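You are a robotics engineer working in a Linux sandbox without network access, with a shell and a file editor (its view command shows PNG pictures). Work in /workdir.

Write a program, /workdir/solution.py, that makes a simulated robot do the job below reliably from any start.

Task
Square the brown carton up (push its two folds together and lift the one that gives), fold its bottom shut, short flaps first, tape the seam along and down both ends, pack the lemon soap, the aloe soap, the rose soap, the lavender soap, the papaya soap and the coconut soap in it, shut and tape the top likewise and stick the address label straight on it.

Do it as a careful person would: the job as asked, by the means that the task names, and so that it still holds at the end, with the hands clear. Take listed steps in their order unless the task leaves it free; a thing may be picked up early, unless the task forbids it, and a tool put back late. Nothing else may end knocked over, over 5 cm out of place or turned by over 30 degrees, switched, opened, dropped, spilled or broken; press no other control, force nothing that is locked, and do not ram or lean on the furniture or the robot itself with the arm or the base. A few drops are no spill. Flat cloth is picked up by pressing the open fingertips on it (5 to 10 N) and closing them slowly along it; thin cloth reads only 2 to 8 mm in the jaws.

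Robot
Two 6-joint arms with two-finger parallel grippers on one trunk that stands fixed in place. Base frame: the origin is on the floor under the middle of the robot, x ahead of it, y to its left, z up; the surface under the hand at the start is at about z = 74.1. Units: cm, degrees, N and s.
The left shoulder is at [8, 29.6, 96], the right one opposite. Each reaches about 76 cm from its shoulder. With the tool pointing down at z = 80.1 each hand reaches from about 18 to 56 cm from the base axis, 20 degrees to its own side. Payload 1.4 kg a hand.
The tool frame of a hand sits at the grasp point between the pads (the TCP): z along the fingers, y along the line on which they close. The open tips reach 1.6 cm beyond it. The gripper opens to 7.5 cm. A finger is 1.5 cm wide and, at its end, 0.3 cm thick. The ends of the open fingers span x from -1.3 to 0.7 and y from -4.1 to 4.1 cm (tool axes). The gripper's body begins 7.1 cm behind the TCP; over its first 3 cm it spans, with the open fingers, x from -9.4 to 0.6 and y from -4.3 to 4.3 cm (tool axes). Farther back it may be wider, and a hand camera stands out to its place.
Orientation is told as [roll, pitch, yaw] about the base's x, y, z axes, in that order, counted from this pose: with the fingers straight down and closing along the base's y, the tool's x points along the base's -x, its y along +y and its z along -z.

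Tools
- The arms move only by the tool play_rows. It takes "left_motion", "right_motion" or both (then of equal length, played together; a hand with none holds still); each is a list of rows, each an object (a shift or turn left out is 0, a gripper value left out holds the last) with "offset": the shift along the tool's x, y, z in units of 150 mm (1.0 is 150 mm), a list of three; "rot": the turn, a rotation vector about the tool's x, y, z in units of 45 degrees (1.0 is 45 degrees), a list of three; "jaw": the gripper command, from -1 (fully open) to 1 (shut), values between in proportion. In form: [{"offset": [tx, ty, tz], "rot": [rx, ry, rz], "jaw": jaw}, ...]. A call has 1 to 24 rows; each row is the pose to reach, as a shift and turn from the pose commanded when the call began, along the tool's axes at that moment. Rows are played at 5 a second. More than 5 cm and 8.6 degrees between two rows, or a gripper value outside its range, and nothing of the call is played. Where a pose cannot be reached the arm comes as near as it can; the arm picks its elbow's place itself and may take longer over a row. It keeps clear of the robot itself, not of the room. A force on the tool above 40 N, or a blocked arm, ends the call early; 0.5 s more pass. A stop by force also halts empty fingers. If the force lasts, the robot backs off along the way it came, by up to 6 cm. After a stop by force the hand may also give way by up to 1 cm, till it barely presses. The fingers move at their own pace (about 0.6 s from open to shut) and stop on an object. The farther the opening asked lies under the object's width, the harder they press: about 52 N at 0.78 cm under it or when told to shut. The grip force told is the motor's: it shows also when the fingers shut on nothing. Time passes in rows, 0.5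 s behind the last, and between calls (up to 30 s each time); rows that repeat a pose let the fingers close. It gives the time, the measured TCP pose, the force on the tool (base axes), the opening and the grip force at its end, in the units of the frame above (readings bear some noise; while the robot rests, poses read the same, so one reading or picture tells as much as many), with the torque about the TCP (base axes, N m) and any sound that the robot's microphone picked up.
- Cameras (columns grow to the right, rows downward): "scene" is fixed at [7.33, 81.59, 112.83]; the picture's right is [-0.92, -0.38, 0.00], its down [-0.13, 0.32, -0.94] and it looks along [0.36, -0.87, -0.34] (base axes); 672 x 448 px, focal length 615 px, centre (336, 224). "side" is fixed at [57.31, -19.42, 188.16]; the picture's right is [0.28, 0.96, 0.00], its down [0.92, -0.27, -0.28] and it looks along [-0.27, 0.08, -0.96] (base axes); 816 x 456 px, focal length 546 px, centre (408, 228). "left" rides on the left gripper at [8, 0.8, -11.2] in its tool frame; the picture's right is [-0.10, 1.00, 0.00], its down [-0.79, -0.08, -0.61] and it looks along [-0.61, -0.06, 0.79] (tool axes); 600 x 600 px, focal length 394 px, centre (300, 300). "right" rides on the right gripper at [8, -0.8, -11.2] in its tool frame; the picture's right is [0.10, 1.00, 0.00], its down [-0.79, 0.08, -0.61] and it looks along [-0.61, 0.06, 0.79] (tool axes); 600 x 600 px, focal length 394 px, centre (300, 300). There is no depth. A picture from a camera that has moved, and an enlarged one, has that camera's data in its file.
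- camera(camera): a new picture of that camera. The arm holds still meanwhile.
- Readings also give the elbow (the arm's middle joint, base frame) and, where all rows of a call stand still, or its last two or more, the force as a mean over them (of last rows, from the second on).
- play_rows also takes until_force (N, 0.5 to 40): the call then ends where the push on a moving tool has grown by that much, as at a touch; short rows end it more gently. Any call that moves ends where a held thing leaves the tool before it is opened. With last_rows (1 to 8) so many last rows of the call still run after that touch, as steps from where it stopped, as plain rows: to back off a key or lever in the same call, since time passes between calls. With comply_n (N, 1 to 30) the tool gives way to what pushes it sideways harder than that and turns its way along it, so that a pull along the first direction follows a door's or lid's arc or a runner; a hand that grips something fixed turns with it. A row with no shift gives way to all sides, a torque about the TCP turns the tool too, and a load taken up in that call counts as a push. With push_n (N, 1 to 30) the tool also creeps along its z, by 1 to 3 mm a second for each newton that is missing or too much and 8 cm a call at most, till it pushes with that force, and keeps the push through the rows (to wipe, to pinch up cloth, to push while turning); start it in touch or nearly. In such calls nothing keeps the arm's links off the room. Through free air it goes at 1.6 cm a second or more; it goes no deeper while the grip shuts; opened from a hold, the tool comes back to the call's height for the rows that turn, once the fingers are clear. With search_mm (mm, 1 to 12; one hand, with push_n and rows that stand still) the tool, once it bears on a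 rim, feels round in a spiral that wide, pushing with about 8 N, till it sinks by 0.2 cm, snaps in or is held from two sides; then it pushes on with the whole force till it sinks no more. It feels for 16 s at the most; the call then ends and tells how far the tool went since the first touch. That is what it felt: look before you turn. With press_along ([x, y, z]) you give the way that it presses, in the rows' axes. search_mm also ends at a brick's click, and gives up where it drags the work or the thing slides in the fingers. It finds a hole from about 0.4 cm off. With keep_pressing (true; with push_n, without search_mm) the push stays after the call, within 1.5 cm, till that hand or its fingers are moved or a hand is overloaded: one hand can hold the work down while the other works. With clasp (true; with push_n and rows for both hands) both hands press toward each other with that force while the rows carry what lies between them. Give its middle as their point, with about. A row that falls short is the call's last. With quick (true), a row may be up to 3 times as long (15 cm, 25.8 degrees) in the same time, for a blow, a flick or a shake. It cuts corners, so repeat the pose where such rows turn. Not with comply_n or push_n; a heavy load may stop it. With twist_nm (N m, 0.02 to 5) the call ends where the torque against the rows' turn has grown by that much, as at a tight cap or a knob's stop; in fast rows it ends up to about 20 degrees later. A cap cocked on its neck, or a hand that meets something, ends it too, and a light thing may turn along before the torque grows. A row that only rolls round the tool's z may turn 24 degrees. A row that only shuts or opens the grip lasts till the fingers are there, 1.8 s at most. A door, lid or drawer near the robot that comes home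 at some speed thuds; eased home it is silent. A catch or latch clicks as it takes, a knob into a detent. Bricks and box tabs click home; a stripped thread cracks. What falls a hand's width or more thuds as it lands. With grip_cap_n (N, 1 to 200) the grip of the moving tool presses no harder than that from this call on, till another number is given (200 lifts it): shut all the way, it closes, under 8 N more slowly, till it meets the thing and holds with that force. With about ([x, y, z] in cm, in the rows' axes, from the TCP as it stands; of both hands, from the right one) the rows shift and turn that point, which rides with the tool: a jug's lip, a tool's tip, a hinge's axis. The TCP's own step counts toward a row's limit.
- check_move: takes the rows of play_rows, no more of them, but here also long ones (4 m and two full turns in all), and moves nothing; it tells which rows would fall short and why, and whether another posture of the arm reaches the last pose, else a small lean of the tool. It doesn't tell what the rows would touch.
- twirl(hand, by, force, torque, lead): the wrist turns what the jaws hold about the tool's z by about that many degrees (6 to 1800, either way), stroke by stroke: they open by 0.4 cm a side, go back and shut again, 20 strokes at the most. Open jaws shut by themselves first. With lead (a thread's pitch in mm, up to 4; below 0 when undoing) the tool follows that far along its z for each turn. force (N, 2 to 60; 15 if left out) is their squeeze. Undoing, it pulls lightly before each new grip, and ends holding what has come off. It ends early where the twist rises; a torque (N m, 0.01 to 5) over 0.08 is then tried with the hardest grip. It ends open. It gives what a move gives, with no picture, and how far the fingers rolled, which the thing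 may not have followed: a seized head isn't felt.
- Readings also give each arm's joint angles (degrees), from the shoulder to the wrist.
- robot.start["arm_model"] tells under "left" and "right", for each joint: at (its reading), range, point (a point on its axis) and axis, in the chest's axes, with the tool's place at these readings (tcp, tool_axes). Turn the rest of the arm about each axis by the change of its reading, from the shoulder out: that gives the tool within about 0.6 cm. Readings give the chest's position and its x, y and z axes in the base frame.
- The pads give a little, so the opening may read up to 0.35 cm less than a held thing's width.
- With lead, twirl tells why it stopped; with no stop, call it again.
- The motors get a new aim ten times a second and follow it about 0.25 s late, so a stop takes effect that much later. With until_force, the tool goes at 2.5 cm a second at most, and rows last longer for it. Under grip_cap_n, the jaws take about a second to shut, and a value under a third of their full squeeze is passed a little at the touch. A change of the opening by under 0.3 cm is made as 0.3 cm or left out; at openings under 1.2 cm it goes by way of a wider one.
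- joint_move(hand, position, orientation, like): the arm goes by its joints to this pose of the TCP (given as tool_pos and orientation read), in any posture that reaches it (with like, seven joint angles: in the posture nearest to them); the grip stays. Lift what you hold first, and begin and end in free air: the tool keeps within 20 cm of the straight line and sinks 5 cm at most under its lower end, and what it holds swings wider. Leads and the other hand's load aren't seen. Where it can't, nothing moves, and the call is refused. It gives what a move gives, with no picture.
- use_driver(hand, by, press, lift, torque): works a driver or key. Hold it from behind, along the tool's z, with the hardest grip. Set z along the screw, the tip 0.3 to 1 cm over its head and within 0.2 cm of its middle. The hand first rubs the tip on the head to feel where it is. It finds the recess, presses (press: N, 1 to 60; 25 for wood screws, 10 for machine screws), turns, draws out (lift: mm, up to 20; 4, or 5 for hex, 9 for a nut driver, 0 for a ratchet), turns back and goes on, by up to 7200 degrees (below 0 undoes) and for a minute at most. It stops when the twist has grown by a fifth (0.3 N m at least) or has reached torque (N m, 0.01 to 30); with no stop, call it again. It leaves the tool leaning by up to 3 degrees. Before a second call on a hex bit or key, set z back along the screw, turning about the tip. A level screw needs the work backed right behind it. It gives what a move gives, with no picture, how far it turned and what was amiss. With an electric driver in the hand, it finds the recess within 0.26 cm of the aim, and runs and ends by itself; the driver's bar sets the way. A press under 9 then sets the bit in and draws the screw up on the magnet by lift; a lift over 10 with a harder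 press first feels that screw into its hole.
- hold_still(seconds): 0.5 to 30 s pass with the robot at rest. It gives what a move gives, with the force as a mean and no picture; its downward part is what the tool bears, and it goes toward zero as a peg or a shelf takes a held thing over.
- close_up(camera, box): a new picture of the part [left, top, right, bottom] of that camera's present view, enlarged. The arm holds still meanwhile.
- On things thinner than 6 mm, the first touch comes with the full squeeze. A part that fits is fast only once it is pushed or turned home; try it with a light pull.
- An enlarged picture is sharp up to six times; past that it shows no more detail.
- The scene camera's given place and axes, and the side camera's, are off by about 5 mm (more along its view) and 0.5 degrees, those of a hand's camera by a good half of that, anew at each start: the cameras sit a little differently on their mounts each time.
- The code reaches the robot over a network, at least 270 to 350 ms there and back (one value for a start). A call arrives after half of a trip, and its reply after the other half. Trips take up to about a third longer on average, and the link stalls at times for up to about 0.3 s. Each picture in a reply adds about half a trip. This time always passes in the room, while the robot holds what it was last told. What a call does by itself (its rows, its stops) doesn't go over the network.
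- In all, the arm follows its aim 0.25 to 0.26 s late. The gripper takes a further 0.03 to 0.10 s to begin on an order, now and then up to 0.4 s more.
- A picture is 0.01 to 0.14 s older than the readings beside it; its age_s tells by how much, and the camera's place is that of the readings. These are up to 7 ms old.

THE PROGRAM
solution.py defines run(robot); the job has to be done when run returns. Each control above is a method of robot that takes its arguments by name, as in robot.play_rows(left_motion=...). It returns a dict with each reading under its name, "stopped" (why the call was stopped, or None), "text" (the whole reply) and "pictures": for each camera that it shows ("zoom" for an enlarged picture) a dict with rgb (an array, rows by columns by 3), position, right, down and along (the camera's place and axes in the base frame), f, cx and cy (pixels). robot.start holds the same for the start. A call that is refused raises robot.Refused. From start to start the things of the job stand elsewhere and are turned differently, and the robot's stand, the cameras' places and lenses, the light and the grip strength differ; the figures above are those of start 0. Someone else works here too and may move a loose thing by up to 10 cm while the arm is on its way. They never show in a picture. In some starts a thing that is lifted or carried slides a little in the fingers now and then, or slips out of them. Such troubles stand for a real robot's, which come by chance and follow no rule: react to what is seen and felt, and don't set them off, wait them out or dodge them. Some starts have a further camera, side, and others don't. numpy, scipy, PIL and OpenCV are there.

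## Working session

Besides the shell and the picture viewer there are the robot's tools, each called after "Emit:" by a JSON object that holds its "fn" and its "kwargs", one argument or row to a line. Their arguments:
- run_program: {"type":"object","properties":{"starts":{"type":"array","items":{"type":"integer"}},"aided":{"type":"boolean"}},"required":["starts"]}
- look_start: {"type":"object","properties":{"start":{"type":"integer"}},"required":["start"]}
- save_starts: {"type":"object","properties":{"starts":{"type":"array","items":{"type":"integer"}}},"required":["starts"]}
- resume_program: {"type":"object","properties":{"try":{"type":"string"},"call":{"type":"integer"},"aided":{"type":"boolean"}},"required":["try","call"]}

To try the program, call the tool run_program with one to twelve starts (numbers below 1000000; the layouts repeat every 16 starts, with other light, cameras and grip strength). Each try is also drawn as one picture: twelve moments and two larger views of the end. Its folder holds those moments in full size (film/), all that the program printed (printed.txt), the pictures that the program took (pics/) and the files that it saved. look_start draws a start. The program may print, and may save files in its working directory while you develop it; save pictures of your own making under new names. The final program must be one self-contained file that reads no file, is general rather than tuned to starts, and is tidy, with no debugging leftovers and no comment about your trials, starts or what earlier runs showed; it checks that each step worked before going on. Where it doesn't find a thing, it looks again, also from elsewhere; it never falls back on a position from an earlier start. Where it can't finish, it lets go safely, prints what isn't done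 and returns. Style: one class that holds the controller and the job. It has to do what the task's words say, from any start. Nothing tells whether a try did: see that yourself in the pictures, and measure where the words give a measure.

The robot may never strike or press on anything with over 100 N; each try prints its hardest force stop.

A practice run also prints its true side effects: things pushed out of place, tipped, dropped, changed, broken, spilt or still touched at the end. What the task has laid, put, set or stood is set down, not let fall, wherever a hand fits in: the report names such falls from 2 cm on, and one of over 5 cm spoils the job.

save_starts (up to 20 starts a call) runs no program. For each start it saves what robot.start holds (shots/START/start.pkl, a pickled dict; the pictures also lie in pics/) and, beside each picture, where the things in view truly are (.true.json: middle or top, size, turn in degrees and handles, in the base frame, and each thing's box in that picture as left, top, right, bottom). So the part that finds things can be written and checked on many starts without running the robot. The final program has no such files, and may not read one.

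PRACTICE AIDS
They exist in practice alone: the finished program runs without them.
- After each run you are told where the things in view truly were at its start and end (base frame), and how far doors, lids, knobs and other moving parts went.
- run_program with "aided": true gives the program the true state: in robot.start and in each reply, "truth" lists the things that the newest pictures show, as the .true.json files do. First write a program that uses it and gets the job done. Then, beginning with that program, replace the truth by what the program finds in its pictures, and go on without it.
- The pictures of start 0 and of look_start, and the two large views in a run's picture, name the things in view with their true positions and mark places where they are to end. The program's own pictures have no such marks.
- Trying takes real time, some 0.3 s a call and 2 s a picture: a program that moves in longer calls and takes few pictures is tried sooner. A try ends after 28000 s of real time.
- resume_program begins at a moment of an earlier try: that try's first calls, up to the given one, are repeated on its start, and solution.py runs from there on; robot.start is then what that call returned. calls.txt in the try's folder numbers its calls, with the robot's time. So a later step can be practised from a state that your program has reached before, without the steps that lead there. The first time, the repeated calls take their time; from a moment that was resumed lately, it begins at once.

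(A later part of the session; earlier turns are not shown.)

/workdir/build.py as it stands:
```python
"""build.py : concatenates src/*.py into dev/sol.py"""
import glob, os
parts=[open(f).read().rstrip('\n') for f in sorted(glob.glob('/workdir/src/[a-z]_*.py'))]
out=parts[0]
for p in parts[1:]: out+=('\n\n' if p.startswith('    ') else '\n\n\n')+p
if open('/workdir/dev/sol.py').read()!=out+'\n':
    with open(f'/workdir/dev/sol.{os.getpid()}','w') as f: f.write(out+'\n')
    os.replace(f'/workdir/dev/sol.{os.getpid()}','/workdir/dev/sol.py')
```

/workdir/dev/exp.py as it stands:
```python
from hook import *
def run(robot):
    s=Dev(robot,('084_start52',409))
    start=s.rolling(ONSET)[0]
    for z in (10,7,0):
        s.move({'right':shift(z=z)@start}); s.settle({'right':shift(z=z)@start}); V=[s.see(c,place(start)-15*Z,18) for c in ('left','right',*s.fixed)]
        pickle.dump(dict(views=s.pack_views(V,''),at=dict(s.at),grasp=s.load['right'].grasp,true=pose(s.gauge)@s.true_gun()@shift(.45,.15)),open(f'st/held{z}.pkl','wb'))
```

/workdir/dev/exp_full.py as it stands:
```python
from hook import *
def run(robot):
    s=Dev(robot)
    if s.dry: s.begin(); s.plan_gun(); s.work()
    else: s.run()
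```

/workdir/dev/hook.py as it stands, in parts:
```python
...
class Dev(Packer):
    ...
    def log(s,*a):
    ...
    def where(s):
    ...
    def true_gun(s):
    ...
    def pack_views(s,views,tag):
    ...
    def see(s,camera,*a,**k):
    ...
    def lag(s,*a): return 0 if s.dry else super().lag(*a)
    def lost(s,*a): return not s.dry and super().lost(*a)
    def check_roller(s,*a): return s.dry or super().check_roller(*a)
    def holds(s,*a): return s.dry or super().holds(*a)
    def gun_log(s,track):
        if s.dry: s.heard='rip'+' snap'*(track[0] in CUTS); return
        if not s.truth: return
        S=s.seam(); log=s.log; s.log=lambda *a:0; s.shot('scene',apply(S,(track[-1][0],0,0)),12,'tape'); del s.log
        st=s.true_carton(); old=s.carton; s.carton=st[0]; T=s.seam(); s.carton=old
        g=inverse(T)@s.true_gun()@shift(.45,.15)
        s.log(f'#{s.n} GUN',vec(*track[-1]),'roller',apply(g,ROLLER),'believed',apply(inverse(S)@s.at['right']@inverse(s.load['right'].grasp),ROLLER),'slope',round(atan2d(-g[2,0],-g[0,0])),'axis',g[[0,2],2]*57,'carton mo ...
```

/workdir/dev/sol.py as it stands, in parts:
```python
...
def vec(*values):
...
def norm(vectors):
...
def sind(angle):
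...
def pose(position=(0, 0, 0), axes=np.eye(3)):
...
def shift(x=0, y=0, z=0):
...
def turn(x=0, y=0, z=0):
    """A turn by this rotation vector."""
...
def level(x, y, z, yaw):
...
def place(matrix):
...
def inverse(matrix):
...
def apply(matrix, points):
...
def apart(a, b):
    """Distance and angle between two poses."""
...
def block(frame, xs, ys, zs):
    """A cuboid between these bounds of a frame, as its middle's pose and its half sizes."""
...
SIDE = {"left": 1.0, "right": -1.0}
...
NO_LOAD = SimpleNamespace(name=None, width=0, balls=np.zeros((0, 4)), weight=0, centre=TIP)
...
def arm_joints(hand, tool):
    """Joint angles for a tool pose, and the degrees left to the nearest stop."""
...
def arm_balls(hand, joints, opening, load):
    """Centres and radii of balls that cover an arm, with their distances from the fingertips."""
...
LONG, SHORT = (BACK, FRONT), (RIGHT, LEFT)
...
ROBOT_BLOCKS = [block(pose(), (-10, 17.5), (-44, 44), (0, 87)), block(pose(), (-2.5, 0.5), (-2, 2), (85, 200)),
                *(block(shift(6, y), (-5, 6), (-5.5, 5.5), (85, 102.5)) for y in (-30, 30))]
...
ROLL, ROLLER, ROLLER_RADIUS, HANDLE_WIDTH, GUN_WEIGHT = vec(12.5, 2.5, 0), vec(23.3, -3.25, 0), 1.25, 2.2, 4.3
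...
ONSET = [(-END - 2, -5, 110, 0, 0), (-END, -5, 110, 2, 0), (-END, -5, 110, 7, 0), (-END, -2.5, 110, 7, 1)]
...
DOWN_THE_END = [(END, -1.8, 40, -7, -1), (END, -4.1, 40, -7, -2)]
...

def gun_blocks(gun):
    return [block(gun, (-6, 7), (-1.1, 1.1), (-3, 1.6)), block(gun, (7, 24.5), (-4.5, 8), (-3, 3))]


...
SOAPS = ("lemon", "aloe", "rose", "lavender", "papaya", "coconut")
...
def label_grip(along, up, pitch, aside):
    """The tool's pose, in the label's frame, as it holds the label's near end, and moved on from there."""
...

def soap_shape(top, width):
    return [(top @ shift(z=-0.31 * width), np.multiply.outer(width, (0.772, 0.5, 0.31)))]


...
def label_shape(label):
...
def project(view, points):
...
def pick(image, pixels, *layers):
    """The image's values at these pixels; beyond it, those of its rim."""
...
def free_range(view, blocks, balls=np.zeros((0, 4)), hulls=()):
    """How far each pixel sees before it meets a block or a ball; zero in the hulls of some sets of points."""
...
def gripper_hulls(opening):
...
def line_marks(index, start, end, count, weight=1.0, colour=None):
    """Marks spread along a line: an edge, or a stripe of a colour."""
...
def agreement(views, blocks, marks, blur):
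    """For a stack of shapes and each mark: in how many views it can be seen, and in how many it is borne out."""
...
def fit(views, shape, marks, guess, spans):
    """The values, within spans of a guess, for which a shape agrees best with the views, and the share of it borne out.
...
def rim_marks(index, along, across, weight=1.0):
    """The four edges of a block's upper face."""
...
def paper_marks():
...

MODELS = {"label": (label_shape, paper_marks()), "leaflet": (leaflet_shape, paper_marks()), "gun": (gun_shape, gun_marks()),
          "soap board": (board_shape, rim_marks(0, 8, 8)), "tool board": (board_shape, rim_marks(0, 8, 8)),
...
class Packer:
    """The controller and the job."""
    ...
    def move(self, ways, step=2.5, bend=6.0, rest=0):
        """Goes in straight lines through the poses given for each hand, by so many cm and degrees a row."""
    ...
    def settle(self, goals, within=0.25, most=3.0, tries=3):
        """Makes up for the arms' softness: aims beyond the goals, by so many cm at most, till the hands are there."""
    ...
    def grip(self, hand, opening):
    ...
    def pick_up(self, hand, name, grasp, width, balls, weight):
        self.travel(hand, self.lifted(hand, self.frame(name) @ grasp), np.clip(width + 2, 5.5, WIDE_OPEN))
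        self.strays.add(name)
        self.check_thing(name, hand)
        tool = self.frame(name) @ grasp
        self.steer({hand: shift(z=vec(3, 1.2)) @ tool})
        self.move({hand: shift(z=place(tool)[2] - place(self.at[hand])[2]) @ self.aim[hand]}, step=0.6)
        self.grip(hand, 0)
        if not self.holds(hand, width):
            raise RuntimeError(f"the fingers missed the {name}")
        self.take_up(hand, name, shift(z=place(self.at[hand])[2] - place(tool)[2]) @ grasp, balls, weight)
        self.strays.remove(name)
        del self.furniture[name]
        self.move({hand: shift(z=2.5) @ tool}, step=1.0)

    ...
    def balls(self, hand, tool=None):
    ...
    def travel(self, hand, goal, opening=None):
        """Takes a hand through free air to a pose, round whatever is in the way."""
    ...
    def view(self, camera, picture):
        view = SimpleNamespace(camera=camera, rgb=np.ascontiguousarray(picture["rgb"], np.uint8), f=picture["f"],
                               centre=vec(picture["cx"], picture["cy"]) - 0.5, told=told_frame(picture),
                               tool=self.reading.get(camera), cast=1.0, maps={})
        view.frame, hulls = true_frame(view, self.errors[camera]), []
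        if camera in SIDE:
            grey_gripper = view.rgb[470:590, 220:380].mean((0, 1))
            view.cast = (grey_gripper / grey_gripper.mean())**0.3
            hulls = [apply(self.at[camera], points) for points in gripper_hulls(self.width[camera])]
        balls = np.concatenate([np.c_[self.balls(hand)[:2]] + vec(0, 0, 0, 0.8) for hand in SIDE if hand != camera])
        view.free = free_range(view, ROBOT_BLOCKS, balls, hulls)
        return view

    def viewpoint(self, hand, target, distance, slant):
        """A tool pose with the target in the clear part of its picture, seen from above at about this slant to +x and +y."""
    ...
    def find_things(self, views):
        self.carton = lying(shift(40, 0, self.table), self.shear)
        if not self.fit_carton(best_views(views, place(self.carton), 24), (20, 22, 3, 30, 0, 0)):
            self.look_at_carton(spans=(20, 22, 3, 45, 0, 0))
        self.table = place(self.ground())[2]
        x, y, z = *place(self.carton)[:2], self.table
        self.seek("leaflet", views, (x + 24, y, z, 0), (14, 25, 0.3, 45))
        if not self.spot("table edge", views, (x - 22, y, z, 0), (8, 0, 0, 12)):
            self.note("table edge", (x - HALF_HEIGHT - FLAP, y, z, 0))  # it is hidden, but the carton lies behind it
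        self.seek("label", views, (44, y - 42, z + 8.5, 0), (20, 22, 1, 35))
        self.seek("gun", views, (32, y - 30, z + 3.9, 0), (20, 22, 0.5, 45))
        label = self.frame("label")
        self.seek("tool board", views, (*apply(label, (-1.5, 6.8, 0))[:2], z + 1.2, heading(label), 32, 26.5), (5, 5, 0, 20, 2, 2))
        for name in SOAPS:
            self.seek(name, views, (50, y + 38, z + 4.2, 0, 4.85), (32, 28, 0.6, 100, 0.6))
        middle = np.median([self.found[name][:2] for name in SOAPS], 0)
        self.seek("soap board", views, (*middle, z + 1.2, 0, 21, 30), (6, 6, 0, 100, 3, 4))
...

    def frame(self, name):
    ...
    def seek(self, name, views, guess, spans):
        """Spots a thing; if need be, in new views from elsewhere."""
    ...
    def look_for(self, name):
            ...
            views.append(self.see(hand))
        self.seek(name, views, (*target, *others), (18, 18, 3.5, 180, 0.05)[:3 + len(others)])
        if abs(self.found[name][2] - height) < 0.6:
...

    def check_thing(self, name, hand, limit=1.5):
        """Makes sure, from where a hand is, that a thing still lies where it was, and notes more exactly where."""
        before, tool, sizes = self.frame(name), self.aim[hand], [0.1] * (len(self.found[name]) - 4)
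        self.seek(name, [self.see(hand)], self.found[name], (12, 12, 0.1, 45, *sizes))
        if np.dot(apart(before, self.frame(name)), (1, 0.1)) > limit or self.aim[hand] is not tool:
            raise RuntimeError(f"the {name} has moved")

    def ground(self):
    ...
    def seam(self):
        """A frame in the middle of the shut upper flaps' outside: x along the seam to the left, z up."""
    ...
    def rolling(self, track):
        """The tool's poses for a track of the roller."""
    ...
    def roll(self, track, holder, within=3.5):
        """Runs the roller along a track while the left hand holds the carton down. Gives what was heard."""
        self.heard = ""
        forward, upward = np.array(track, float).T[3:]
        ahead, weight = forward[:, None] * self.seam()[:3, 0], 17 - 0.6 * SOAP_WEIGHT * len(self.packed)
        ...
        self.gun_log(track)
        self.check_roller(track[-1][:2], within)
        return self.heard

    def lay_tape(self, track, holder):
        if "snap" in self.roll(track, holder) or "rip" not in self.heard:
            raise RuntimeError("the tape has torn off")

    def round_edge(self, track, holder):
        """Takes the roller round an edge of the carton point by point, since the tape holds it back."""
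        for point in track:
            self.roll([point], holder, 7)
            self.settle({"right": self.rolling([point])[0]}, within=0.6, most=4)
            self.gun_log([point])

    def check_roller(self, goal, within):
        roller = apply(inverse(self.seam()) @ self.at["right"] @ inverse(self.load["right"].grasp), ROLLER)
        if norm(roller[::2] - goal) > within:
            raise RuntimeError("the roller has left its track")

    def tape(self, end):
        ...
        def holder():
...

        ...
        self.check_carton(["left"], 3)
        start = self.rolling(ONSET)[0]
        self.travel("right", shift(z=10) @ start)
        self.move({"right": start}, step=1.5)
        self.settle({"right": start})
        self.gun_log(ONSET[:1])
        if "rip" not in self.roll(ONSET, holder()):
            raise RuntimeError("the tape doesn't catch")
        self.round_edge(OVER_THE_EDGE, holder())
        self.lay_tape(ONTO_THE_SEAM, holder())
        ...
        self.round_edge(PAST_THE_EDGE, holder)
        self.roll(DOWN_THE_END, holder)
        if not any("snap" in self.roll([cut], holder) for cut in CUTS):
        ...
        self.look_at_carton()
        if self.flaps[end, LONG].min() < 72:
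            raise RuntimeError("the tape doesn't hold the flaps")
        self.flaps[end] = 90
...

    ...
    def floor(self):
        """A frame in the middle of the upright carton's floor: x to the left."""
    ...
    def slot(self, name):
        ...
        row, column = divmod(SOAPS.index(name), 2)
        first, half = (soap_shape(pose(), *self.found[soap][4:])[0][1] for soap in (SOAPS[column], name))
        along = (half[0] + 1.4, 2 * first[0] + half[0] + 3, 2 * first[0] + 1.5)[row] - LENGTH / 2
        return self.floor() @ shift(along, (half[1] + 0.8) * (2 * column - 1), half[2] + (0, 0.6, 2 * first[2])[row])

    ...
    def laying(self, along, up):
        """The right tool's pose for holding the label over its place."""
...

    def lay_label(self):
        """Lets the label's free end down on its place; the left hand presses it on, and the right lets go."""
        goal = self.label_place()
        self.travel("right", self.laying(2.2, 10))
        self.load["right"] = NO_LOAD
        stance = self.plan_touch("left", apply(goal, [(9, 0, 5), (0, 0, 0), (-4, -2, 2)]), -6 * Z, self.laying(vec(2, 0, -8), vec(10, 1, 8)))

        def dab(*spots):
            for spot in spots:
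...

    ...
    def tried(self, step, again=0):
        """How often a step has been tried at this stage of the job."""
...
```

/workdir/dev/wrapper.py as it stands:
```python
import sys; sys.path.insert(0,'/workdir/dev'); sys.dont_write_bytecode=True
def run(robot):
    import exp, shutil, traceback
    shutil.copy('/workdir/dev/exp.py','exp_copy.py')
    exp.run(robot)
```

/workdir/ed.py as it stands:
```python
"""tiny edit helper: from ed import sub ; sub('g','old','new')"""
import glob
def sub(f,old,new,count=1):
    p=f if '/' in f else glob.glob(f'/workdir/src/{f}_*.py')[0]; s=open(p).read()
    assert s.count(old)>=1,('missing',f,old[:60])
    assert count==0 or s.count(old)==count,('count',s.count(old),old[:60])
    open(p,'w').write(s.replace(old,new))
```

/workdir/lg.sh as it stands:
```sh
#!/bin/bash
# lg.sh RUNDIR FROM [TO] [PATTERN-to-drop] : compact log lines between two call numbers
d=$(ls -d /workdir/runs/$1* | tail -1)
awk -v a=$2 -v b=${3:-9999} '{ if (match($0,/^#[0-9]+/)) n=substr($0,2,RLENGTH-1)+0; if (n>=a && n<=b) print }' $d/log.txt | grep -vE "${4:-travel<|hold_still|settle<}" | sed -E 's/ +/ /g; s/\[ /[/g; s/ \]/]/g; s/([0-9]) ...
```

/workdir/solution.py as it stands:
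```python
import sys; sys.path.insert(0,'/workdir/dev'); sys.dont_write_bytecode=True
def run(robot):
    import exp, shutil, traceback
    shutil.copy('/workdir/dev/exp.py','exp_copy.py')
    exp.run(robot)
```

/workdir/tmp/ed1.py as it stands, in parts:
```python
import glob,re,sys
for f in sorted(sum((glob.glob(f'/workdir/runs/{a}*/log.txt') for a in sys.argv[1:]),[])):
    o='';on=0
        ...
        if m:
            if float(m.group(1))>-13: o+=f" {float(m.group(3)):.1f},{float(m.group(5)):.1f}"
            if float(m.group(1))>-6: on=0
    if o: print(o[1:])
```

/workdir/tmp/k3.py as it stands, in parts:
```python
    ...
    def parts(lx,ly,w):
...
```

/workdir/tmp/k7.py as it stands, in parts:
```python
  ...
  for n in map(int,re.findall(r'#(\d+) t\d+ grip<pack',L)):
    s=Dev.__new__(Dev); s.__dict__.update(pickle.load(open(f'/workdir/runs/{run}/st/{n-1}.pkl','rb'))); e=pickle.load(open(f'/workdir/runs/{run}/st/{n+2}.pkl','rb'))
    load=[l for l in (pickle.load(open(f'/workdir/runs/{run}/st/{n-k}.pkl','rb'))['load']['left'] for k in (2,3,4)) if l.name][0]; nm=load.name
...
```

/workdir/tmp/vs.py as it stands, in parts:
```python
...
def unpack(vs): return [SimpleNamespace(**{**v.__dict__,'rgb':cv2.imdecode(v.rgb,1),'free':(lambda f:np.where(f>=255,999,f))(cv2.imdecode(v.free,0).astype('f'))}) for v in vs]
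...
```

```bash
cd /workdir && sed 's/float(m.group(1))>-13/float(m.group(1))>11/; s/if float(m.group(1))>-6: on=0/if float(m.group(1))>15: on=0/' tmp/ed1.py > tmp/ed2.py; python3 tmp/ed2.py 087 | cut -c1-100
```

```text
t82+++++ 12.5,-0.5 13.4,-0.3 13.4,-0.3 13.4,-1.5 13.4,-1.5+ 12.3,-4.2+! 12.9,-4.5 15.5,-4.3
t83++++ 12.5,-0.4 13.2,-0.6 13.1,0.1 13.0,-1.6 13.0,-1.6+ 12.3,-4.6! 12.9,-5.0 15.4,-4.7
t83+!+
t83+!+++ 12.6,-1.1 13.5,-0.7 13.5,-0.7 13.6,-2.1 13.6,-2.1+ 12.6,-5.0+! 12.8,-5.4 15.4,-4.7
t84+++++ 12.7,-0.5 13.5,-0.9 13.4,0.1 13.4,-1.7 13.4,-1.7+ 12.3,-4.5! 12.9,-4.7 15.4,-4.6
t84+++!++ 12.6,-0.2 13.6,-0.2 13.6,-0.2 13.5,-1.4 13.1,-1.8+ 12.3,-4.0+! 12.6,-4.2 14.8,-4.1
t88++++ 12.3,0.0 13.1,-0.6 13.3,0.3 12.9,-1.4 12.9,-1.4+ 12.4,-4.3! 13.0,-4.6 15.4,-4.6
t88+++++ 12.3,-0.4 13.4,-0.2 13.4,-0.2 13.4,-1.7 13.4,-1.7+ 12.3,-4.2+! 12.8,-4.5 15.0,-4.4
t90+++++ 12.8,-0.7 13.5,-0.6 13.5,-0.6 13.6,-1.7 13.6,-1.7+ 12.4,-4.4! 12.8,-4.5 15.6,-4.6
t90++++++ 13.0,-1.1 13.7,-0.4 13.7,-0.4 14.0,-1.7 14.0,-1.7+ 12.4,-4.4! 12.8,-4.7 15.6,-4.7
t92++++ 12.6,-0.6 13.4,-0.6 13.4,-0.6 13.5,-1.8 13.5,-1.8+ 12.4,-4.3! 12.8,-4.6 16.3,-4.6
t92+++!++ 13.6,-0.5 14.4,-0.2 14.4,-0.2 14.1,-1.3 14.1,-1.3+ 12.4,-4.0+! 12.8,-4.4 16.0,-4.0
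t94++++ 12.6,-0.7 13.3,-0.8 13.3,-0.8 13.6,-2.1 13.6,-2.1+ 12.3,-4.8! 12.8,-5.0 15.3,-4.7
t94++++ 12.6,-1.0 13.6,-0.5 13.6,-0.5 13.4,-1.6 13.4,-1.6+ 12.4,-4.4! 12.8,-4.7 15.2,-4.5
t95++++ 12.5,-0.4 13.5,-0.5 13.5,-0.5 13.5,-1.7 13.5,-1.7+ 12.5,-4.4! 13.0,-4.6 15.6,-4.8
t95+!+!
t95+!+++ 12.6,-0.8 13.4,-0.6 13.4,-0.6 13.6,-2.1 13.6,-2.1+ 12.3,-4.8! 13.0,-5.0 15.5,-4.7
```

```bash
cd /workdir && cp dev/exp_full.py dev/exp.py && cat > tmp/e1.py <<'E'
import sys; sys.path.insert(0,'/workdir')
from ed import sub
# 1
sub('f','''        if np.dot(apart(before, self.frame(name)), (1, 0.1)) > limit or self.aim[hand] is not tool:
            raise RuntimeError(f"the {name} has moved")
''','''        if np.dot(apart(before, self.frame(name)), (1, 0.1)) > limit:
            raise RuntimeError(f"the {name} has moved")
        if self.aim[hand] is not tool:
            self.travel(hand, tool)
''')
# 2
sub('e','''step=0.6)
        self.grip(hand, 0)
        if not self.holds(hand, width):''','''step=0.6)
        if self.lag({hand: tool}) > 1.2:
            raise RuntimeError(f"the fingers don't get down round the {name}")
        self.grip(hand, 0)
        if not self.holds(hand, width):''')
# 3
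sub('c','''def soap_shape(top, width):
    return [(top @ shift(z=-0.31 * width), np.multiply.outer(width, (0.772, 0.5, 0.31)))]
''','''def soap_shape(top, width, roll):
    """A bar that is rolled by about 90 degrees lies on a narrow side."""
    flat = np.abs(sind(roll)) < 0.7
    half = vec(0.772 * width, np.where(flat, 0.5, 0.31) * width, np.where(flat, 0.31, 0.5) * width)
    return [(top @ shift(z=-half[..., 2]), half)]
''')
sub('f','(50, y + 38, z + 4.2, 0, 4.85), (32, 28, 0.6, 100, 0.6))','(50, y + 38, z + 4.2, 0, 4.85, 0), (32, 28, 0.6, 100, 0.6, 0))')
sub('f','(18, 18, 3.5, 180, 0.05)[:3 + len(others)]','(18, 18, 3.5, 180, 0.05, 180)[:3 + len(others)]')
sub('f','''self.aim[hand], [0.1] * (len(self.found[name]) - 4)
        self.seek(name, [self.see(hand)], self.found[name], (12, 12, 0.1, 45, *sizes))''','''self.aim[hand], self.found[name]
        self.seek(name, [self.see(hand)], values, (12, 12, 0.1, 45, 0.1, 0)[:len(values)])''')
sub('f','before, tool, sizes =','before, tool, values =')
sub('k','''        first, half = (soap_shape(pose(), *self.found[soap][4:])[0][1] for soap in (SOAPS[column], name))
''','''        first, second, half = (soap_shape(pose(), *self.found[soap][4:])[0][1] for soap in (*SOAPS[column:4:2], name))
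''')
sub('k','(0, 0.6, 2 * first[2])[row]','(0, 0.6, 2 * max(first[2], second[2]))[row]')
# 4
sub('f','''        balls = np.concatenate([np.c_[self.balls(hand)[:2]] + vec(0, 0, 0, 0.8) for hand in SIDE if hand != camera])
        view.free = free_range(view, ROBOT_BLOCKS, balls, hulls)''','''        arms = [arm_balls(hand, arm_joints(hand, self.at[hand])[0], self.opening[hand], NO_LOAD.balls) for hand in SIDE if hand != camera]
        view.free = free_range(view, ROBOT_BLOCKS, np.concatenate([np.c_[centres, radii + 0.8] for centres, radii, _ in arms]), hulls)''')
sub('c','''def gun_blocks(gun):''','''def nose_shape(gun):
    """The tape as it runs to the roller and round it."""
    return [block(gun @ pose(ROLLER), (-1.5, 1.3), (-0.05, 0.05), (-2.4, 2.4))]


def gun_blocks(gun):''')
sub('d','''MODELS = {''','''def nose_marks():
    return line_marks(0, (1, 1, -1), (1, 1, 1), 5) + [
        mark for side in (-1, 1) for mark in line_marks(0, (-1, 1, side), (1, 1, side), 3)
        + line_marks(0, (-1, 1, 0.85 * side), (1, 1, 0.85 * side), 4, 1, "tape")]


MODELS = {''')
sub('i','''        self.heard = ""
        forward, upward''','''        earlier = len(self.heard)
        forward, upward''')
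sub('i','''        self.check_roller(track[-1][:2], within)
        return self.heard

    def lay_tape(self, track, holder):
        if "snap" in self.roll(track, holder) or "rip" not in self.heard:
            raise RuntimeError("the tape has torn off")

    def round_edge(self, track, holder):
        """Takes the roller round an edge of the carton point by point, since the tape holds it back."""
        for point in track:
            self.roll([point], holder, 7)
            self.settle({"right": self.rolling([point])[0]}, within=0.6, most=4)
            self.gun_log([point])

    def check_roller(self, goal, within):
        roller = apply(inverse(self.seam()) @ self.at["right"] @ inverse(self.load["right"].grasp), ROLLER)
        if norm(roller[::2] - goal) > within:
            raise RuntimeError("the roller has left its track")
''','''        if norm(self.roller_lag(track[-1])) > within:
            raise RuntimeError("the roller has left its track")
        return self.heard[earlier:]

    def roller_lag(self, point):
        return point[:2] - apply(inverse(self.seam()) @ self.at["right"] @ inverse(self.load["right"].grasp), ROLLER)[::2]

    def lay_tape(self, track, holder):
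        """Tape rips as it leaves the roll, and snaps where it parts."""
        if "rip" not in self.roll(track, holder) or "snap" in self.heard:
            raise RuntimeError("the tape hasn't caught, or has torn off")

    def round_edge(self, track, holder):
        """Takes the roller round an edge of the carton point by point, and helps it on where the tape holds it back."""
        for point in track:
            self.roll([point], holder, 7)
            if (self.roller_lag(point) * vec(1, -np.sign(point[0]))).max() > 0.6:
                self.settle({"right": self.rolling([point])[0]}, within=0.6, most=4)
            self.gun_log([point])

    def check_gun_grasp(self):
        """Sees, with the left hand's camera, whether the gun has slid in the fingers, and allows for it."""
        load, view = self.load["right"], self.see("left")

        def grasp(x, y, z, pitch):
            return pose(vec(x, y, z)) @ load.grasp @ turn(y=pitch)

        values, quality = fit([view], lambda *slide: nose_shape(self.at["right"] @ inverse(grasp(*slide))), nose_marks(),
                              (0, 0, 0, 0), (2, 0, 0, 16))
        self.held('gun', values, quality, [view], grasp(*values))
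        if quality > 0.6:
            load.grasp = grasp(*values)

    def seam_is_covered(self):
        """Whether, all along the seam and on both its sides, the colour is fuller than that of bare card."""
        points = apply(self.seam(), vec(np.linspace(-10, 10, 40).reshape(5, 8), vec(1, -1, 5, -5, 7, -7)[:, None, None], 0))
        views = [self.see(camera, place(self.carton)) for camera in (*SIDE, *self.fixed)]
        fullness = np.median([pick(cv2.cvtColor(view.rgb, cv2.COLOR_RGB2HSV), project(view, points), 1) for view in views], -1)
        self.log('cover', (fullness[:, :2] - np.median(fullness[:, 2:], 1, keepdims=True)).max(0).min())
        return (fullness[:, :2] - np.median(fullness[:, 2:], 1, keepdims=True)).max(0).min() > 22
''')
sub('i','''        self.travel("right", shift(z=10) @ start)
        self.move({"right": start}, step=1.5)
        self.settle({"right": start})
        self.gun_log(ONSET[:1])
        if "rip" not in self.roll(ONSET, holder()):
            raise RuntimeError("the tape doesn't catch")
''','''        self.travel("right", shift(z=10) @ self.rolling(ONSET)[0])
        self.move({"right": shift(z=8) @ self.rolling(ONSET)[0]})
        self.check_gun_grasp()
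        self.move({"right": self.rolling(ONSET)[0]}, step=1.5)
        self.settle({"right": self.rolling(ONSET)[0]})
        self.gun_log(ONSET[:1])
        self.heard = ""
        self.lay_tape(ONSET, holder())
''')
sub('i','''        start = self.rolling(ONSET)[0]
''','')
sub('i','self.roll(DOWN_THE_END, holder)','self.lay_tape(DOWN_THE_END, holder)')
sub('i','''        if self.flaps[end, LONG].min() < 72:
''','''        if self.flaps[end, LONG].min() < 72 or (self.tried(self.tape) < 3 and not self.seam_is_covered()):
''')
H='/workdir/dev/hook.py'
sub(H,"    def check_roller(s,*a): return s.dry or super().check_roller(*a)\n",'''    def roller_lag(s,*a): return np.zeros(2) if s.dry else super().roller_lag(*a)
    def check_gun_grasp(s): return s.dry or super().check_gun_grasp()
    def seam_is_covered(s): return s.dry or super().seam_is_covered()
    def held(s,name,values,quality,views,grasp):
        t=None; o=''
        if s.truth and name=='gun':
            t=pose(s.gauge)@s.true_gun()@shift(.45,.15)
            o=' '.join(str(apply(g@inverse(s.at['right'])@t,ROLLER)-ROLLER) for g in(s.load['right'].grasp,grasp))
        s.log(f'#{s.n} HELD',name,values,f'q{quality:.2f}',o)
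        pickle.dump(dict(views=s.pack_views(views,''),at=dict(s.at),grasp=getattr(s.load['right'],'grasp',None),true=t,values=values),open(f'st/held{s.n}.pkl','wb'))
''')
E
python3 tmp/e1.py && cat > tmp/t9.py <<'E'
import sys; sys.path.insert(0,'/workdir/tmp')
from vs import *
for z in (10,7):
  for extra in (pose(),turn(y=-5)@shift(.5),turn(y=8)):
    d=pickle.load(open(f'/workdir/runs/088_start52/st/held{z}.pkl','rb')); v=unpack(d['views'])[0]
    at=d['at']; c,r,_=arm_balls('right',arm_joints('right',at['right'])[0],0,NO_LOAD.balls)
    v.free=free_range(v,ROBOT_BLOCKS,np.c_[c,r+.8],[apply(at['left'],p) for p in gripper_hulls(7.5)])
    g0=d['grasp']@extra
    s=SimpleNamespace(at=at,load={'right':SimpleNamespace(grasp=g0)},see=lambda c:v,held=lambda n,val,q,V,g:print(z,val,round(q,2),*[apply(k@inverse(at['right'])@d['true'],ROLLER)-ROLLER for k in(g0,g)]))
    Packer.check_gun_grasp(s)
E
python3 tmp/t9.py
```

```text
10 [0.3 0.  0.  3.5] 1.0 [ 0.5  0.3 -1.4] [ 0.9  0.3 -0.1]
10 [-0.2  0.   0.   8.5] 1.0 [ 0.8  0.3 -3.3] [ 0.9  0.3 -0.1]
10 [ 0.3  0.   0.  -4.5] 1.0 [0.5 0.3 1.6] [ 0.9  0.3 -0.1]
7 [-0.8  0.   0.   3.6] 1.0 [ 0.5  0.3 -1.5] [-0.3  0.3 -0.2]
7 [0.2 0.  0.  8.6] 1.0 [ 0.8  0.3 -3.4] [ 1.2  0.3 -0.2]
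7 [-0.8  0.   0.  -4.4] 1.0 [0.4 0.3 1.5] [-0.3  0.3 -0.2]
```

```bash
cd /workdir && cat >> tmp/t9.py <<'E'
G=at['right']@inverse(s.load['right'].grasp); print(apply(inverse(G),place(v.frame))-ROLLER, *agreement([v],nose_shape(G),nose_marks(),.3))
E
python3 tmp/t9.py | tail -1
```

```text
[  9.3 -33.4   1.1] [1. 1. 1. 1. 1. 1. 1. 1. 0. 0. 0. 0. 1. 1. 1. 0. 0. 0. 0.] [1. 1. 1. 1. 1. 1. 1. 1. 0. 0. 0. 0. 1. 1. 1. 0. 0. 0. 0.]
```

```bash
cd /workdir && cat > tmp/e1.py <<'E'
import sys; sys.path.insert(0,'/workdir')
from ed import sub
sub('c','''def nose_shape(gun):
    """The tape as it runs to the roller and round it."""
    return [block(gun @ pose(ROLLER), (-1.5, 1.3), (-0.05, 0.05), (-2.4, 2.4))]
''','''def roller_shape(gun):
    """The outline of the tape round the roller, seen from the side that it rolls on."""
    return [block(gun @ pose(ROLLER) @ turn(x=90), (-1.3, 1.3), (-2.4, 2.4), (-0.1, 0))]
''')
sub('d','''def nose_marks():
    return line_marks(0, (1, 1, -1), (1, 1, 1), 5) + [
        mark for side in (-1, 1) for mark in line_marks(0, (-1, 1, side), (1, 1, side), 3)
        + line_marks(0, (-1, 1, 0.85 * side), (1, 1, 0.85 * side), 4, 1, "tape")]
''','''def roller_marks():
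    return rim_marks(0, 3, 4) + [(0, vec(x, y, 1), "tape", 1) for x in (-0.75, 0, 0.75) for y in (-0.85, -0.3, 0.3, 0.85)]
''')
sub('i','nose_shape','roller_shape'); sub('i','nose_marks','roller_marks')
E
python3 tmp/e1.py; sed -i 's/nose_/roller_/g' tmp/t9.py; python3 tmp/t9.py
```

```text
10 [-0.7  0.   0.   3.5] 0.99 [ 0.5  0.3 -1.4] [-0.1  0.3 -0.1]
10 [-1.2  0.   0.   8.5] 0.99 [ 0.8  0.3 -3.3] [-0.1  0.3 -0.1]
10 [-0.7  0.   0.  -4.4] 0.99 [0.5 0.3 1.6] [-0.1  0.3 -0.1]
7 [-0.4  0.   0.   3.4] 0.99 [ 0.5  0.3 -1.5] [ 0.1  0.3 -0.3]
7 [-0.9  0.   0.   8.4] 0.99 [ 0.8  0.3 -3.4] [ 0.1  0.3 -0.3]
7 [-0.5  0.   0.  -4.3] 0.99 [0.4 0.3 1.5] [ 0.   0.3 -0.1]
[  9.6 -33.4   1.1] [1. 1. 1. 1. 1. 1. 1. 1. 1. 1. 1. 1. 1. 1. 1. 1. 1. 1. 1. 1. 1. 1. 1. 1. 1. 1.] [1.  1.  1.  1.  1.  1.  1.  1.  1.  1.  1.  1.  1.  0.9 1.  1.  1.  1.  1.  1.  1.  1.  1.  1.  1.  1. ]
```

```bash
cd /workdir && cat > tmp/t9.py <<'E'
import sys,glob; sys.path.insert(0,'/workdir/tmp')
from vs import *
for n in (496,506):
    d=pickle.load(open(f'/workdir/runs/087_start82/st/seek{n}.pkl','rb')); V=unpack(d['views'])
    for k in range(3):
        shape,marks=MODELS['lemon']; t=time.time()
        v,q=fit(V,lambda *at: shape(level(*at[:4]),*at[4:]),marks,(55.6,43.7,80.8,64,4.7,0),(18,18,3.5,180,.05,180))
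        print(n,len(V),v,round(q,2),d['true'],round(time.time()-t,1))
for f in sorted(glob.glob('/workdir/runs/08[347]*/log.txt')):
    want=False
    for l in open(f):
        if 'STEP tape' in l: want=1; tr=''
        if want and 'TROUBLE' in l: tr=l[13:35].strip()
        if want==1 and 'look_at_carton' in l: want=2
        if want==2 and ' FIT ' in l:
            want=0; n=l.split()[0][1:]; d=pickle.load(open(f[:-7]+f'st/fit{n}.pkl','rb')); V={v.camera:v for v in unpack(d['views'])}
            s=SimpleNamespace(carton=d['after'][0],fixed=[c for c in V if c not in SIDE],see=lambda c,t:V[c],log=lambda _,c:print(f.split('/')[-2][-2:],int(c),tr[:12] if tr else '',end='|'))
            s.seam=lambda:Packer.seam(s); Packer.seam_is_covered(s)
E
python3 tmp/t9.py
```

```text
496 3 [ 54.2  43.4  80.7  54.    4.7 -50. ] 0.98 [ 54.3  43.2  80.  -58. ] 0.7
496 3 [54.2 43.4 80.8 54.7  4.7 45. ] 0.99 [ 54.3  43.2  80.  -58. ] 0.4
496 3 [54.2 43.4 80.7 54.4  4.7 46.1] 0.98 [ 54.3  43.2  80.  -58. ] 0.4
506 1 [ 54.2  43.4  80.8  53.9   4.7 -44.5] 1.0 [ 54.3  43.2  80.  -58. ] 0.2
506 1 [ 54.4  43.5  80.6  54.6   4.7 -45.3] 1.0 [ 54.3  43.2  80.  -58. ] 0.2
506 1 [54.4 43.5 80.6 54.3  4.7 44.6] 1.0 [ 54.3  43.2  80.  -58. ] 0.2
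49 1 a pose is ou|49 1 a pose is ou|49 1 a pose is ou|49 4 a pose is ou|49 0 a pose is ou|49 2 a pose is ou|49 0 a pose is ou|49 2 a pose is ou|50 1 a pose is ou|50 0 a pose is ou|50 0 a pose is ou|50 1 a pose is ou|50 0 a pose is ou|50 0 a pose is ou|50 0 a pose is ou|50 0 a pose is ou|51 69 |51 72 |60 16 a pose is ou|60 6 the tape isn|61 54 |61 57 |62 65 |52 66 |52 68 |53 86 |53 86 |53 85 |55 69 |55 73 |55 70 |55 68 |55 73 |65 73 |65 75 |65 76 |65 76 |66 79 |66 82 |76 72 |76 73 |76 69 |76 71 |76 73 |78 74 |78 73 the carton h|78 73 the carton h|78 70 |78 71 the carton h|78 74 |78 72 the carton h|78 74 the carton h|82 62 |83 73 |83 0 the tape has|83 80 |84 76 |84 77 |88 57 |88 60 |90 67 |90 70 |92 66 |92 67 |94 65 |94 68 |95 61 |95 17 the tape has|95 63 |
```

```bash
cd /workdir && python3 - <<'E'
from ed import sub
sub('i','.max(0).min() > 22','.max(0).min() > 30')
E
cat > tmp/t9.py <<'E'
import sys,glob; sys.path.insert(0,'/workdir/tmp')
from vs import *
for f in sorted(glob.glob('/workdir/runs/08[347]*/log.txt')):
    want=False
    for l in open(f):
        if 'STEP stick_label' in l: want=1
        if want and ' FIT ' in l:
            want=0; n=l.split()[0][1:]; V=unpack(pickle.load(open(f[:-7]+f'st/fit{n}.pkl','rb'))['views']); S=pickle.load(open(f[:-7]+f'st/{n}.pkl','rb'))
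            label=lambda x,y,droop,aside: S['at']['right']@inverse(label_grip(0,0,droop,aside))@shift(x,y)
            o=f.split('/')[-2][-2:]+f" aside {S['label_aside']:.0f}"
            for W in ([V]+[[v] for v in V]):
                v,q=fit(W,lambda *a:label_shape(label(*a)),paper_marks(),(0,0,-9,S['label_aside']),(1.5,1.5,15,15)); v[3]-=S['label_aside']
                o+=f" | {v if W is V else round(v[3],1)} q{q:.2f}"
            print(o)
E
python3 tmp/t9.py
```

```text
51 aside 26 | [ -0.4  -0.1 -10.4   0.4] q0.98 | -1.8 q1.00 | 14.8 q0.74 | 0.4 q1.00
61 aside 23 | [ -0.3   0.  -10.   -0.8] q0.97 | 0.3 q0.98 | -1.6 q0.41 | 1.9 q0.98
52 aside 21 | [ -0.   -0.2 -13.6   0.6] q0.94 | -4.9 q0.93 | -0.2 q0.95 | 2.3 q0.31
53 aside 26 | [ -0.   -0.3 -10.6   2.2] q0.99 | 7.1 q0.92 | -1.6 q0.56 | 6.8 q0.80
55 aside 25 | [ 0.2  0.3 -9.8  0. ] q0.99 | -1.0 q0.77 | -3.7 q0.52 | -4.6 q0.10
65 aside 27 | [-0.2  0.1 -9.3  0.3] q0.76 | -2.5 q0.76 | -8.9 q0.76 | 3.4 q0.71
66 aside 25 | [ -0.1   0.2 -12.3  -0.2] q0.97 | -1.0 q0.81 | -0.5 q0.98 | -6.8 q0.29
84 aside 27 | [  0.    0.2 -10.4  -0.8] q0.97 | -1.7 q0.78 | -0.6 q0.99 | -0.7 q1.00
88 aside 31 | [ 0.7  0.1 -8.7  1. ] q0.88 | -0.6 q1.00 | -11.8 q0.51 | 1.4 q1.00
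90 aside 31 | [ -0.2   0.3 -10.5  -0.9] q0.97 | -1.8 q1.00 | 0.0 q0.99 | 0.6 q1.00
92 aside 24 | [ -0.3  -0.1 -12.7   0.6] q0.97 | -0.2 q1.00 | 1.3 q0.98 | -3.0 q0.57
94 aside 31 | [ -0.    0.1 -10.8   0.3] q0.97 | -1.0 q0.87 | -5.3 q0.92 | -1.9 q1.00
95 aside 30 | [  0.1   0.2 -10.1  -0.7] q0.99 | -1.4 q0.91 | -7.5 q0.40 | 1.6 q0.97
```

```bash
cd /workdir && cat > tmp/e1.py <<'E'
import sys; sys.path.insert(0,'/workdir')
from ed import sub
sub('l','''    def lay_label(self):''','''    def check_label_grip(self):
        """Sees whether the label hangs from the fingers, and allows for it if it has turned in them."""
        def label(x, y, pitch, aside):
            return self.at["right"] @ inverse(label_grip(0, 0, pitch, aside)) @ shift(x, y)

        guess = 0, 0, -11, self.label_aside
        target = place(label(*guess))
        self.travel("left", self.viewpoint("left", target, 26, 50 * self.seam()[:2, 0]), 0)
        views = [self.see(camera, target, 12) for camera in ("left", *self.fixed)]
        values, quality = fit(views, lambda *at: label_shape(label(*at)), paper_marks(), guess, (1.3, 1.3, 4, 15))
        self.held('label', values - guess, quality, views, None)
        if quality > 0.8:
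            self.label_aside = values[3]

    def lay_label(self):''')
sub('l','''        self.travel("right", self.laying(2.2, 10))
        self.load["right"] = NO_LOAD
''','''        self.travel("right", self.laying(2.2, 10))
        self.check_label_grip()
        self.move({"right": self.laying(2.2, 10)})
        self.load["right"] = NO_LOAD
''')
sub('/workdir/dev/hook.py',"    def seam_is_covered(s)","    def check_label_grip(s): return s.travel('left',s.viewpoint('left',apply(s.at['right'],(0,0,6)),26,50*s.seam()[:2,0]),0) if s.dry else super().check_label_grip()\n    def seam_is_covered(s)")
import pickle,glob,numpy as np
sys.path.insert(0,'/workdir/dev')
for f in glob.glob('/workdir/tmp/found*.pkl'):
    d=pickle.load(open(f,'rb'))
    for k,v in d['found'].items():
        if len(v)==5: d['found'][k]=np.r_[v,0]
    pickle.dump(d,open(f,'wb'))
E
python3 tmp/e1.py; cat dryall.sh; N=$(grep 'STEP pack lavender' runs/087_start92/log.txt | head -1 | cut -d' ' -f1 | tr -d '#'); CUT=110 ./lg.sh 087_start92 $((N+12)) $((N+32)); cd tmp; python3 k7.py ../runs/087_start92 ../runs/087_start88 ../runs/087_start90 | cut -c1-260
```

```text
#!/bin/bash
# dryall.sh PATTERN : dry run of all layouts; matching log lines joined per layout
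export OMP_NUM_THREADS=1; cd /workdir; python3 build.py
DRY=a python3 dev/dry.py ${A:-0 1 2 3 4 5 6 7} > tmp/dry_a.txt 2>&1 &
DRY=b python3 dev/dry.py ${B:-8 9 10 11 12 13 14 15} > tmp/dry_b.txt 2>&1; wait
python3 dsum.py "$1"
#586 FIT q0.78 C[35.3 -0.1 80.2] u133 sh87 bot[90 90 90 90] top[-1 0 2 0] err[-0.1 -0.1 0.2] 0.1 sh0
#587 t1361 steer<pack |L [34.7 0.8 100] e[0 0.2 0.2] F[-1 1 -2] w4.8 
#588 t1364 steer<pack |L [33.8 1.6 86.9] e[-0.1 0.1 0.3] F[-1 1 -1] w4.8 
#590 t1367 steer<pack |L [30.2 1.5 84.8] e[0.5 -0.1 0.5] F[0 1 -1] w4.8 
#592 t1370 steer<pack |L [29.5 1.8 81.4] e[0.3 0 0.6] F[0 0 0] w4.7 
#593 t1372 pack<attempt |L [30.2 1.1 81.2] e[-0.6 0.7 0] F[0 -1 0] w4.7 
#594 t1374 grip<pack |L [30.3 1.1 81.3] e[-0.5 0.7 0.1] F[1 0 1] w5.6 
#595 t1378 pack<attempt |L [34.6 0.5 99.4] e[-0.1 -0.1 -0.5] F[0 0 -1] w5.6 
#596 shot left packed: C[35.3 -0.1 80.3] u134 z[0 -0.1 57.3] sh88 top[0 1 1 -2] 
#603 FIT q0.78 C[35.3 0 80.2] u134 sh87 bot[90 90 90 90] top[-2 1 2 -4] err[0 0.1 0.2] 0.1 sh0 f[-2 0 1 -2]
#603 STEP pack papaya
carry papaya [-2.4 1.6 0.5 0.1 -4 -8] 2.0Traceback (most recent call last):
  File "/workdir/tmp/k7.py", line 8, in <module>
    print(nm[:5],'slot',place(F@s.slot(nm)),'believed',apply(soap,(0,0,-1.5)),'true',apply(F,t['centre']+s.gauge),'tilt',t['tilt'],'yaw',round(wrap(t['yaw']+90-heading(s.floor()),180)),'tool',place(F@T),rotvec(F@T@DOWNWARD@turn(z=180))[:2].round(),'F',s.force['left'].round(),'C',C[:2])
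                                ~~~~~~^^^^
  File "/workdir/dev/sol.py", line 1729, in slot
    first, second, half = (soap_shape(pose(), *self.found[soap][4:])[0][1] for soap in (*SOAPS[column:4:2], name))
    ^^^^^^^^^^^^^^^^^^^
  File "/workdir/dev/sol.py", line 1729, in <genexpr>
    first, second, half = (soap_shape(pose(), *self.found[soap][4:])[0][1] for soap in (*SOAPS[column:4:2], name))
                           ~~~~~~~~~~^^^^^^^^^^^^^^^^^^^^^^^^^^^^^^^
TypeError: soap_shape() missing 1 required positional argument: 'roll'
```

```bash
cd /workdir; cat > tmp/k8.py <<'E'
"""lowest corner height at release, and where the soap came to lie"""
import sys,glob; sys.path.insert(0,'/workdir/tmp')
from vs import *
for f in sorted(sum((glob.glob(f'/workdir/runs/{a}*/log.txt') for a in sys.argv[1:]),[])):
    o=''
    for l in open(f):
        if 'STEP pack' in l: nm=l.split()[-1]
        if 'grip<pack' in l:
            n=int(l.split()[0][1:]); s=Packer.__new__(Packer); s.__dict__.update(pickle.load(open(f[:-7]+f'st/{n-2}.pkl','rb'))); at=pickle.load(open(f[:-7]+f'st/{n-1}.pkl','rb'))['at']
            F=inverse(s.floor()); (M,h),=soap_shape(F@at['left']@inverse(s.load['left'].grasp),*np.r_[s.found[nm],0][4:6])
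        if 'left packed' in l:
            t=pickle.load(open(f[:-7]+f"st/{int(l.split()[0][1:])}.pkl",'rb'))['truth'].get(nm+' soap')
            if t and nm in os.environ.get('S',nm): p=apply(F,t['centre']+s.gauge); o+=f" {nm[:3]} {place(M)}>{p} t{t['tilt']:.0f}"
    if o: print(f.split('/')[-2][-3:],re.sub(r' +',' ',o).replace('[ ','['))
E
S="rose lavender" python3 tmp/k8.py 087 083_start62;  S="lemon papaya coconut" python3 tmp/k8.py 087_start9
```

```text
t62  ros [2.3 -3.3 3.1]>[2.5 -3.2 1.5] t4 lav [2.3 3.2 3.3]>[2.6 3.4 1.5] t5
t83  ros [1.7 -3. 3.1]>[2. -2.9 1.5] t4 lav [2.1 3.1 3.2]>[2.5 3.3 1.5] t5
t84  ros [1.1 -3.1 3.2]>[1.6 -3.3 1.4] t4 lav [1.9 3. 3.4]>[2.4 2.8 1.4] t5
t88  ros [2.1 -3.4 3.3]>[2.4 -3.4 1.4] t5 lav [2.7 3.1 3.4]>[2.7 3.3 1.4] t5
t90  ros [2. -3.1 3.1]>[2.2 -3.4 1.5] t5 lav [2. 3.1 3. ]>[2.1 3.4 1.5] t5
t92  ros [2.1 -3. 3. ]>[2.3 -3.1 1.4] t5 lav [1.9 3. 3.4]>[2.2 2.7 1.4] t5
t94  ros [2.3 -3.4 3.2]>[2.7 -3.3 1.5] t4 lav [3. 3.3 3.5]>[3.4 3.4 1.5] t0
t95  ros [2.2 -3.3 3.3]>[2.9 -3.1 1.4] t5 lav [2.2 3.2 3.1]>[2.6 3.1 1.4] t4
t90  lem [-6.1 -3.1 2.3]>[-6.2 -3. 1.6] t0 pap [-2.9 -3.1 5.1]>[-3.1 -3. 4.7] t0 coc [-3.2 3.1 5.1]>[-3. 3.1 4.7] t3
t92  lem [-6. -3.4 1.9]>[-6. -3.4 1.4] t0 pap [-2.8 -3.1 4.8]>[-2.5 -3. 4.3] t0 coc [-2.8 2.9 5.5]>[-2.3 2.8 4.3] t0
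t94  lem [-5.8 -3.4 2.2]>[-6. -3.5 1.5] t0 pap [-1.5 -3.5 5.7]>[-1.4 -3.5 4.5] t0 coc [-1.4 3.4 6. ]>[-1.1 3.6 4.5] t0
t95  lem [-5.8 -3.4 2.3]>[-5.6 -3.4 1.4] t0 pap [-2. -3.5 5.3]>[-1.8 -3.9 4.2] t0 coc [-2. 3.1 5.3]>[-1.8 3.5 4.2] t0
```

```bash
cd /workdir && python3 - <<'E'
from ed import sub
sub('k','- 1.8 * floor[:3, 0], turn','- 1.8 * floor[:3, 0] - 0.7 * Z, turn')
E
time A="9 11" B="3 12" ./dryall.sh 8 | cut -c1-300
```

```text
9: ERROR tape keeps failing
11: ERROR tape keeps failing
3: ERROR tape keeps failing
12: ERROR tape keeps failing
real	0m50.259s
user	1m20.005s
sys	0m8.612s
```

```bash
cd /workdir && sed -i "s/if s.dry: s.heard='rip'/if s.dry: s.heard+='rip'/" dev/hook.py; time A="9 11" B="3 12" ./dryall.sh 8 | cut -c1-300; grep -h 'check_label_grip' tmp/dry_?.txt | cut -c1-120; cp dev/wrapper.py solution.py
```

```text
9: carry-rose=11 carry-laven=10
11: touch-left=8 carry-rose=12 carry-laven=11
3: !a1.0 carry-rose=9 carry-laven=9
12: clasp-right=9 clasp-right=28 clasp-right=13 clasp-right=18 carry-rose=10 carry-laven=10
#540 t0 travel<check_label_grip |L [27.5 -3.5 98.8] q[78. -1. 138. -10. 129. -106.]  
#544 t0 travel<check_label_grip |L [27.4 -3. 100.7] q[77. -5. 137. -4. 128. -106.]  
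#530 t0 travel<check_label_grip |L [26.9 1.4 99.7] q[78. -11. 145. -4. 133. -106.]  
#538 t0 travel<check_label_grip |L [31.7 5.4 101.1] q[21. -15. 141. 5. 52. 106.]  
real	1m32.662s
user	2m41.635s
sys	0m16.737s
```

```bash
cd /workdir && sed -i 's/for W in (\[V\]+\[\[v\] for v in V\]):/for W in (V,V[:2],V[:2]):/; s/(0,0,-9,S/(0,0,-11,S/; s/(1.5,1.5,15,15)/(1.3,1.3,3,15)/; s/{v if W is V else round(v\[3\],1)}/{round(v[3],1)}/' tmp/t9.py && python3 tmp/t9.py | tr '\n' ';'
```

```text
51 aside 26 | 0.6 q0.98 | 1.8 q0.98 | 1.4 q0.98;61 aside 23 | -1.2 q0.97 | -1.6 q0.96 | -2.3 q0.96;52 aside 21 | 0.2 q0.94 | 0.7 q0.94 | 0.1 q0.94;53 aside 26 | 1.7 q0.99 | 5.3 q0.95 | 5.9 q0.94;55 aside 25 | -0.2 q0.99 | -6.8 q0.92 | -4.2 q0.92;65 aside 27 | 1.3 q0.77 | -0.4 q0.71 | 2.9 q0.72;66 aside 25 | -0.7 q0.97 | -0.6 q0.97 | -1.5 q0.97;84 aside 27 | -0.6 q0.98 | 0.6 q0.98 | 0.7 q0.98;88 aside 31 | 0.3 q0.88 | 0.3 q0.76 | -0.3 q0.76;90 aside 31 | -1.3 q0.97 | 0.1 q0.97 | -0.2 q0.97;92 aside 24 | 0.3 q0.96 | 0.2 q0.97 | 0.3 q0.97;94 aside 31 | -0.1 q0.97 | 1.0 q0.99 | 1.3 q0.99;95 aside 30 | -1.3 q0.99 | -0.8 q1.00 | -0.8 q1.00;
```

```bash
cd /workdir && sed -i 's/target, 26, 50 \* self.seam/target, 26, 18 * self.seam/' src/l_label.py && sed -i 's/26,50\*s.seam/26,18*s.seam/' dev/hook.py && A="9" B="3" ./dryall.sh 18 | cut -c1-300; grep -h -A3 'check_label_grip' tmp/dry_?.txt | cut -c1-120
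```

```text
9:
3: !a1.0
#540 t0 travel<check_label_grip |L [30.6 -7.2 103.7] q[71. 15. 87. 55. 115. -106.]  
#541 t0 lay_label<stick_label |R [38.3 -15.1 95.2] q[2. 32. 89. 71. 28. -29.]  
touch left [ 14.8 -22.   -2. ] 0.6
#542 t0 travel<lay_label |L [30.6 -4.4 90.8] q[54. 20. 98. 35. 89. -2.]  
--
#529 t0 travel<check_label_grip |L [36.5 2.7 104.5] q[26. 9. 93. 59. 64. 106.]  
#530 t0 lay_label<stick_label |R [39. -9.5 95.9] q[11. 36. 80. 70. 28. -23.]  
touch left [ 15.3 -19.2  -0.7] 0.6
#531 t0 travel<lay_label |L [30.4 0.3 91.6] q[51. 13. 105. 37. 90. -1.]  
```

```bash
cd /workdir && sed -i 's/target, 26, 18 \* self.seam/target, 32, 22 * self.seam/' src/l_label.py && sed -i 's/26,18\*s.seam/32,22*s.seam/' dev/hook.py && A="9" B="3" ./dryall.sh 18 | cut -c1-300; grep -h 'check_label_grip' tmp/dry_?.txt | cut -c1-120
```

```text
9:
3: !a1.0
#540 t0 travel<check_label_grip |L [28.5 -5.2 108.8] q[73. 7. 87. 60. 118. -106.]  
#530 t0 travel<check_label_grip |L [28.4 -0.1 109.3] q[72. -2. 96. 60. 119. -106.]  
```

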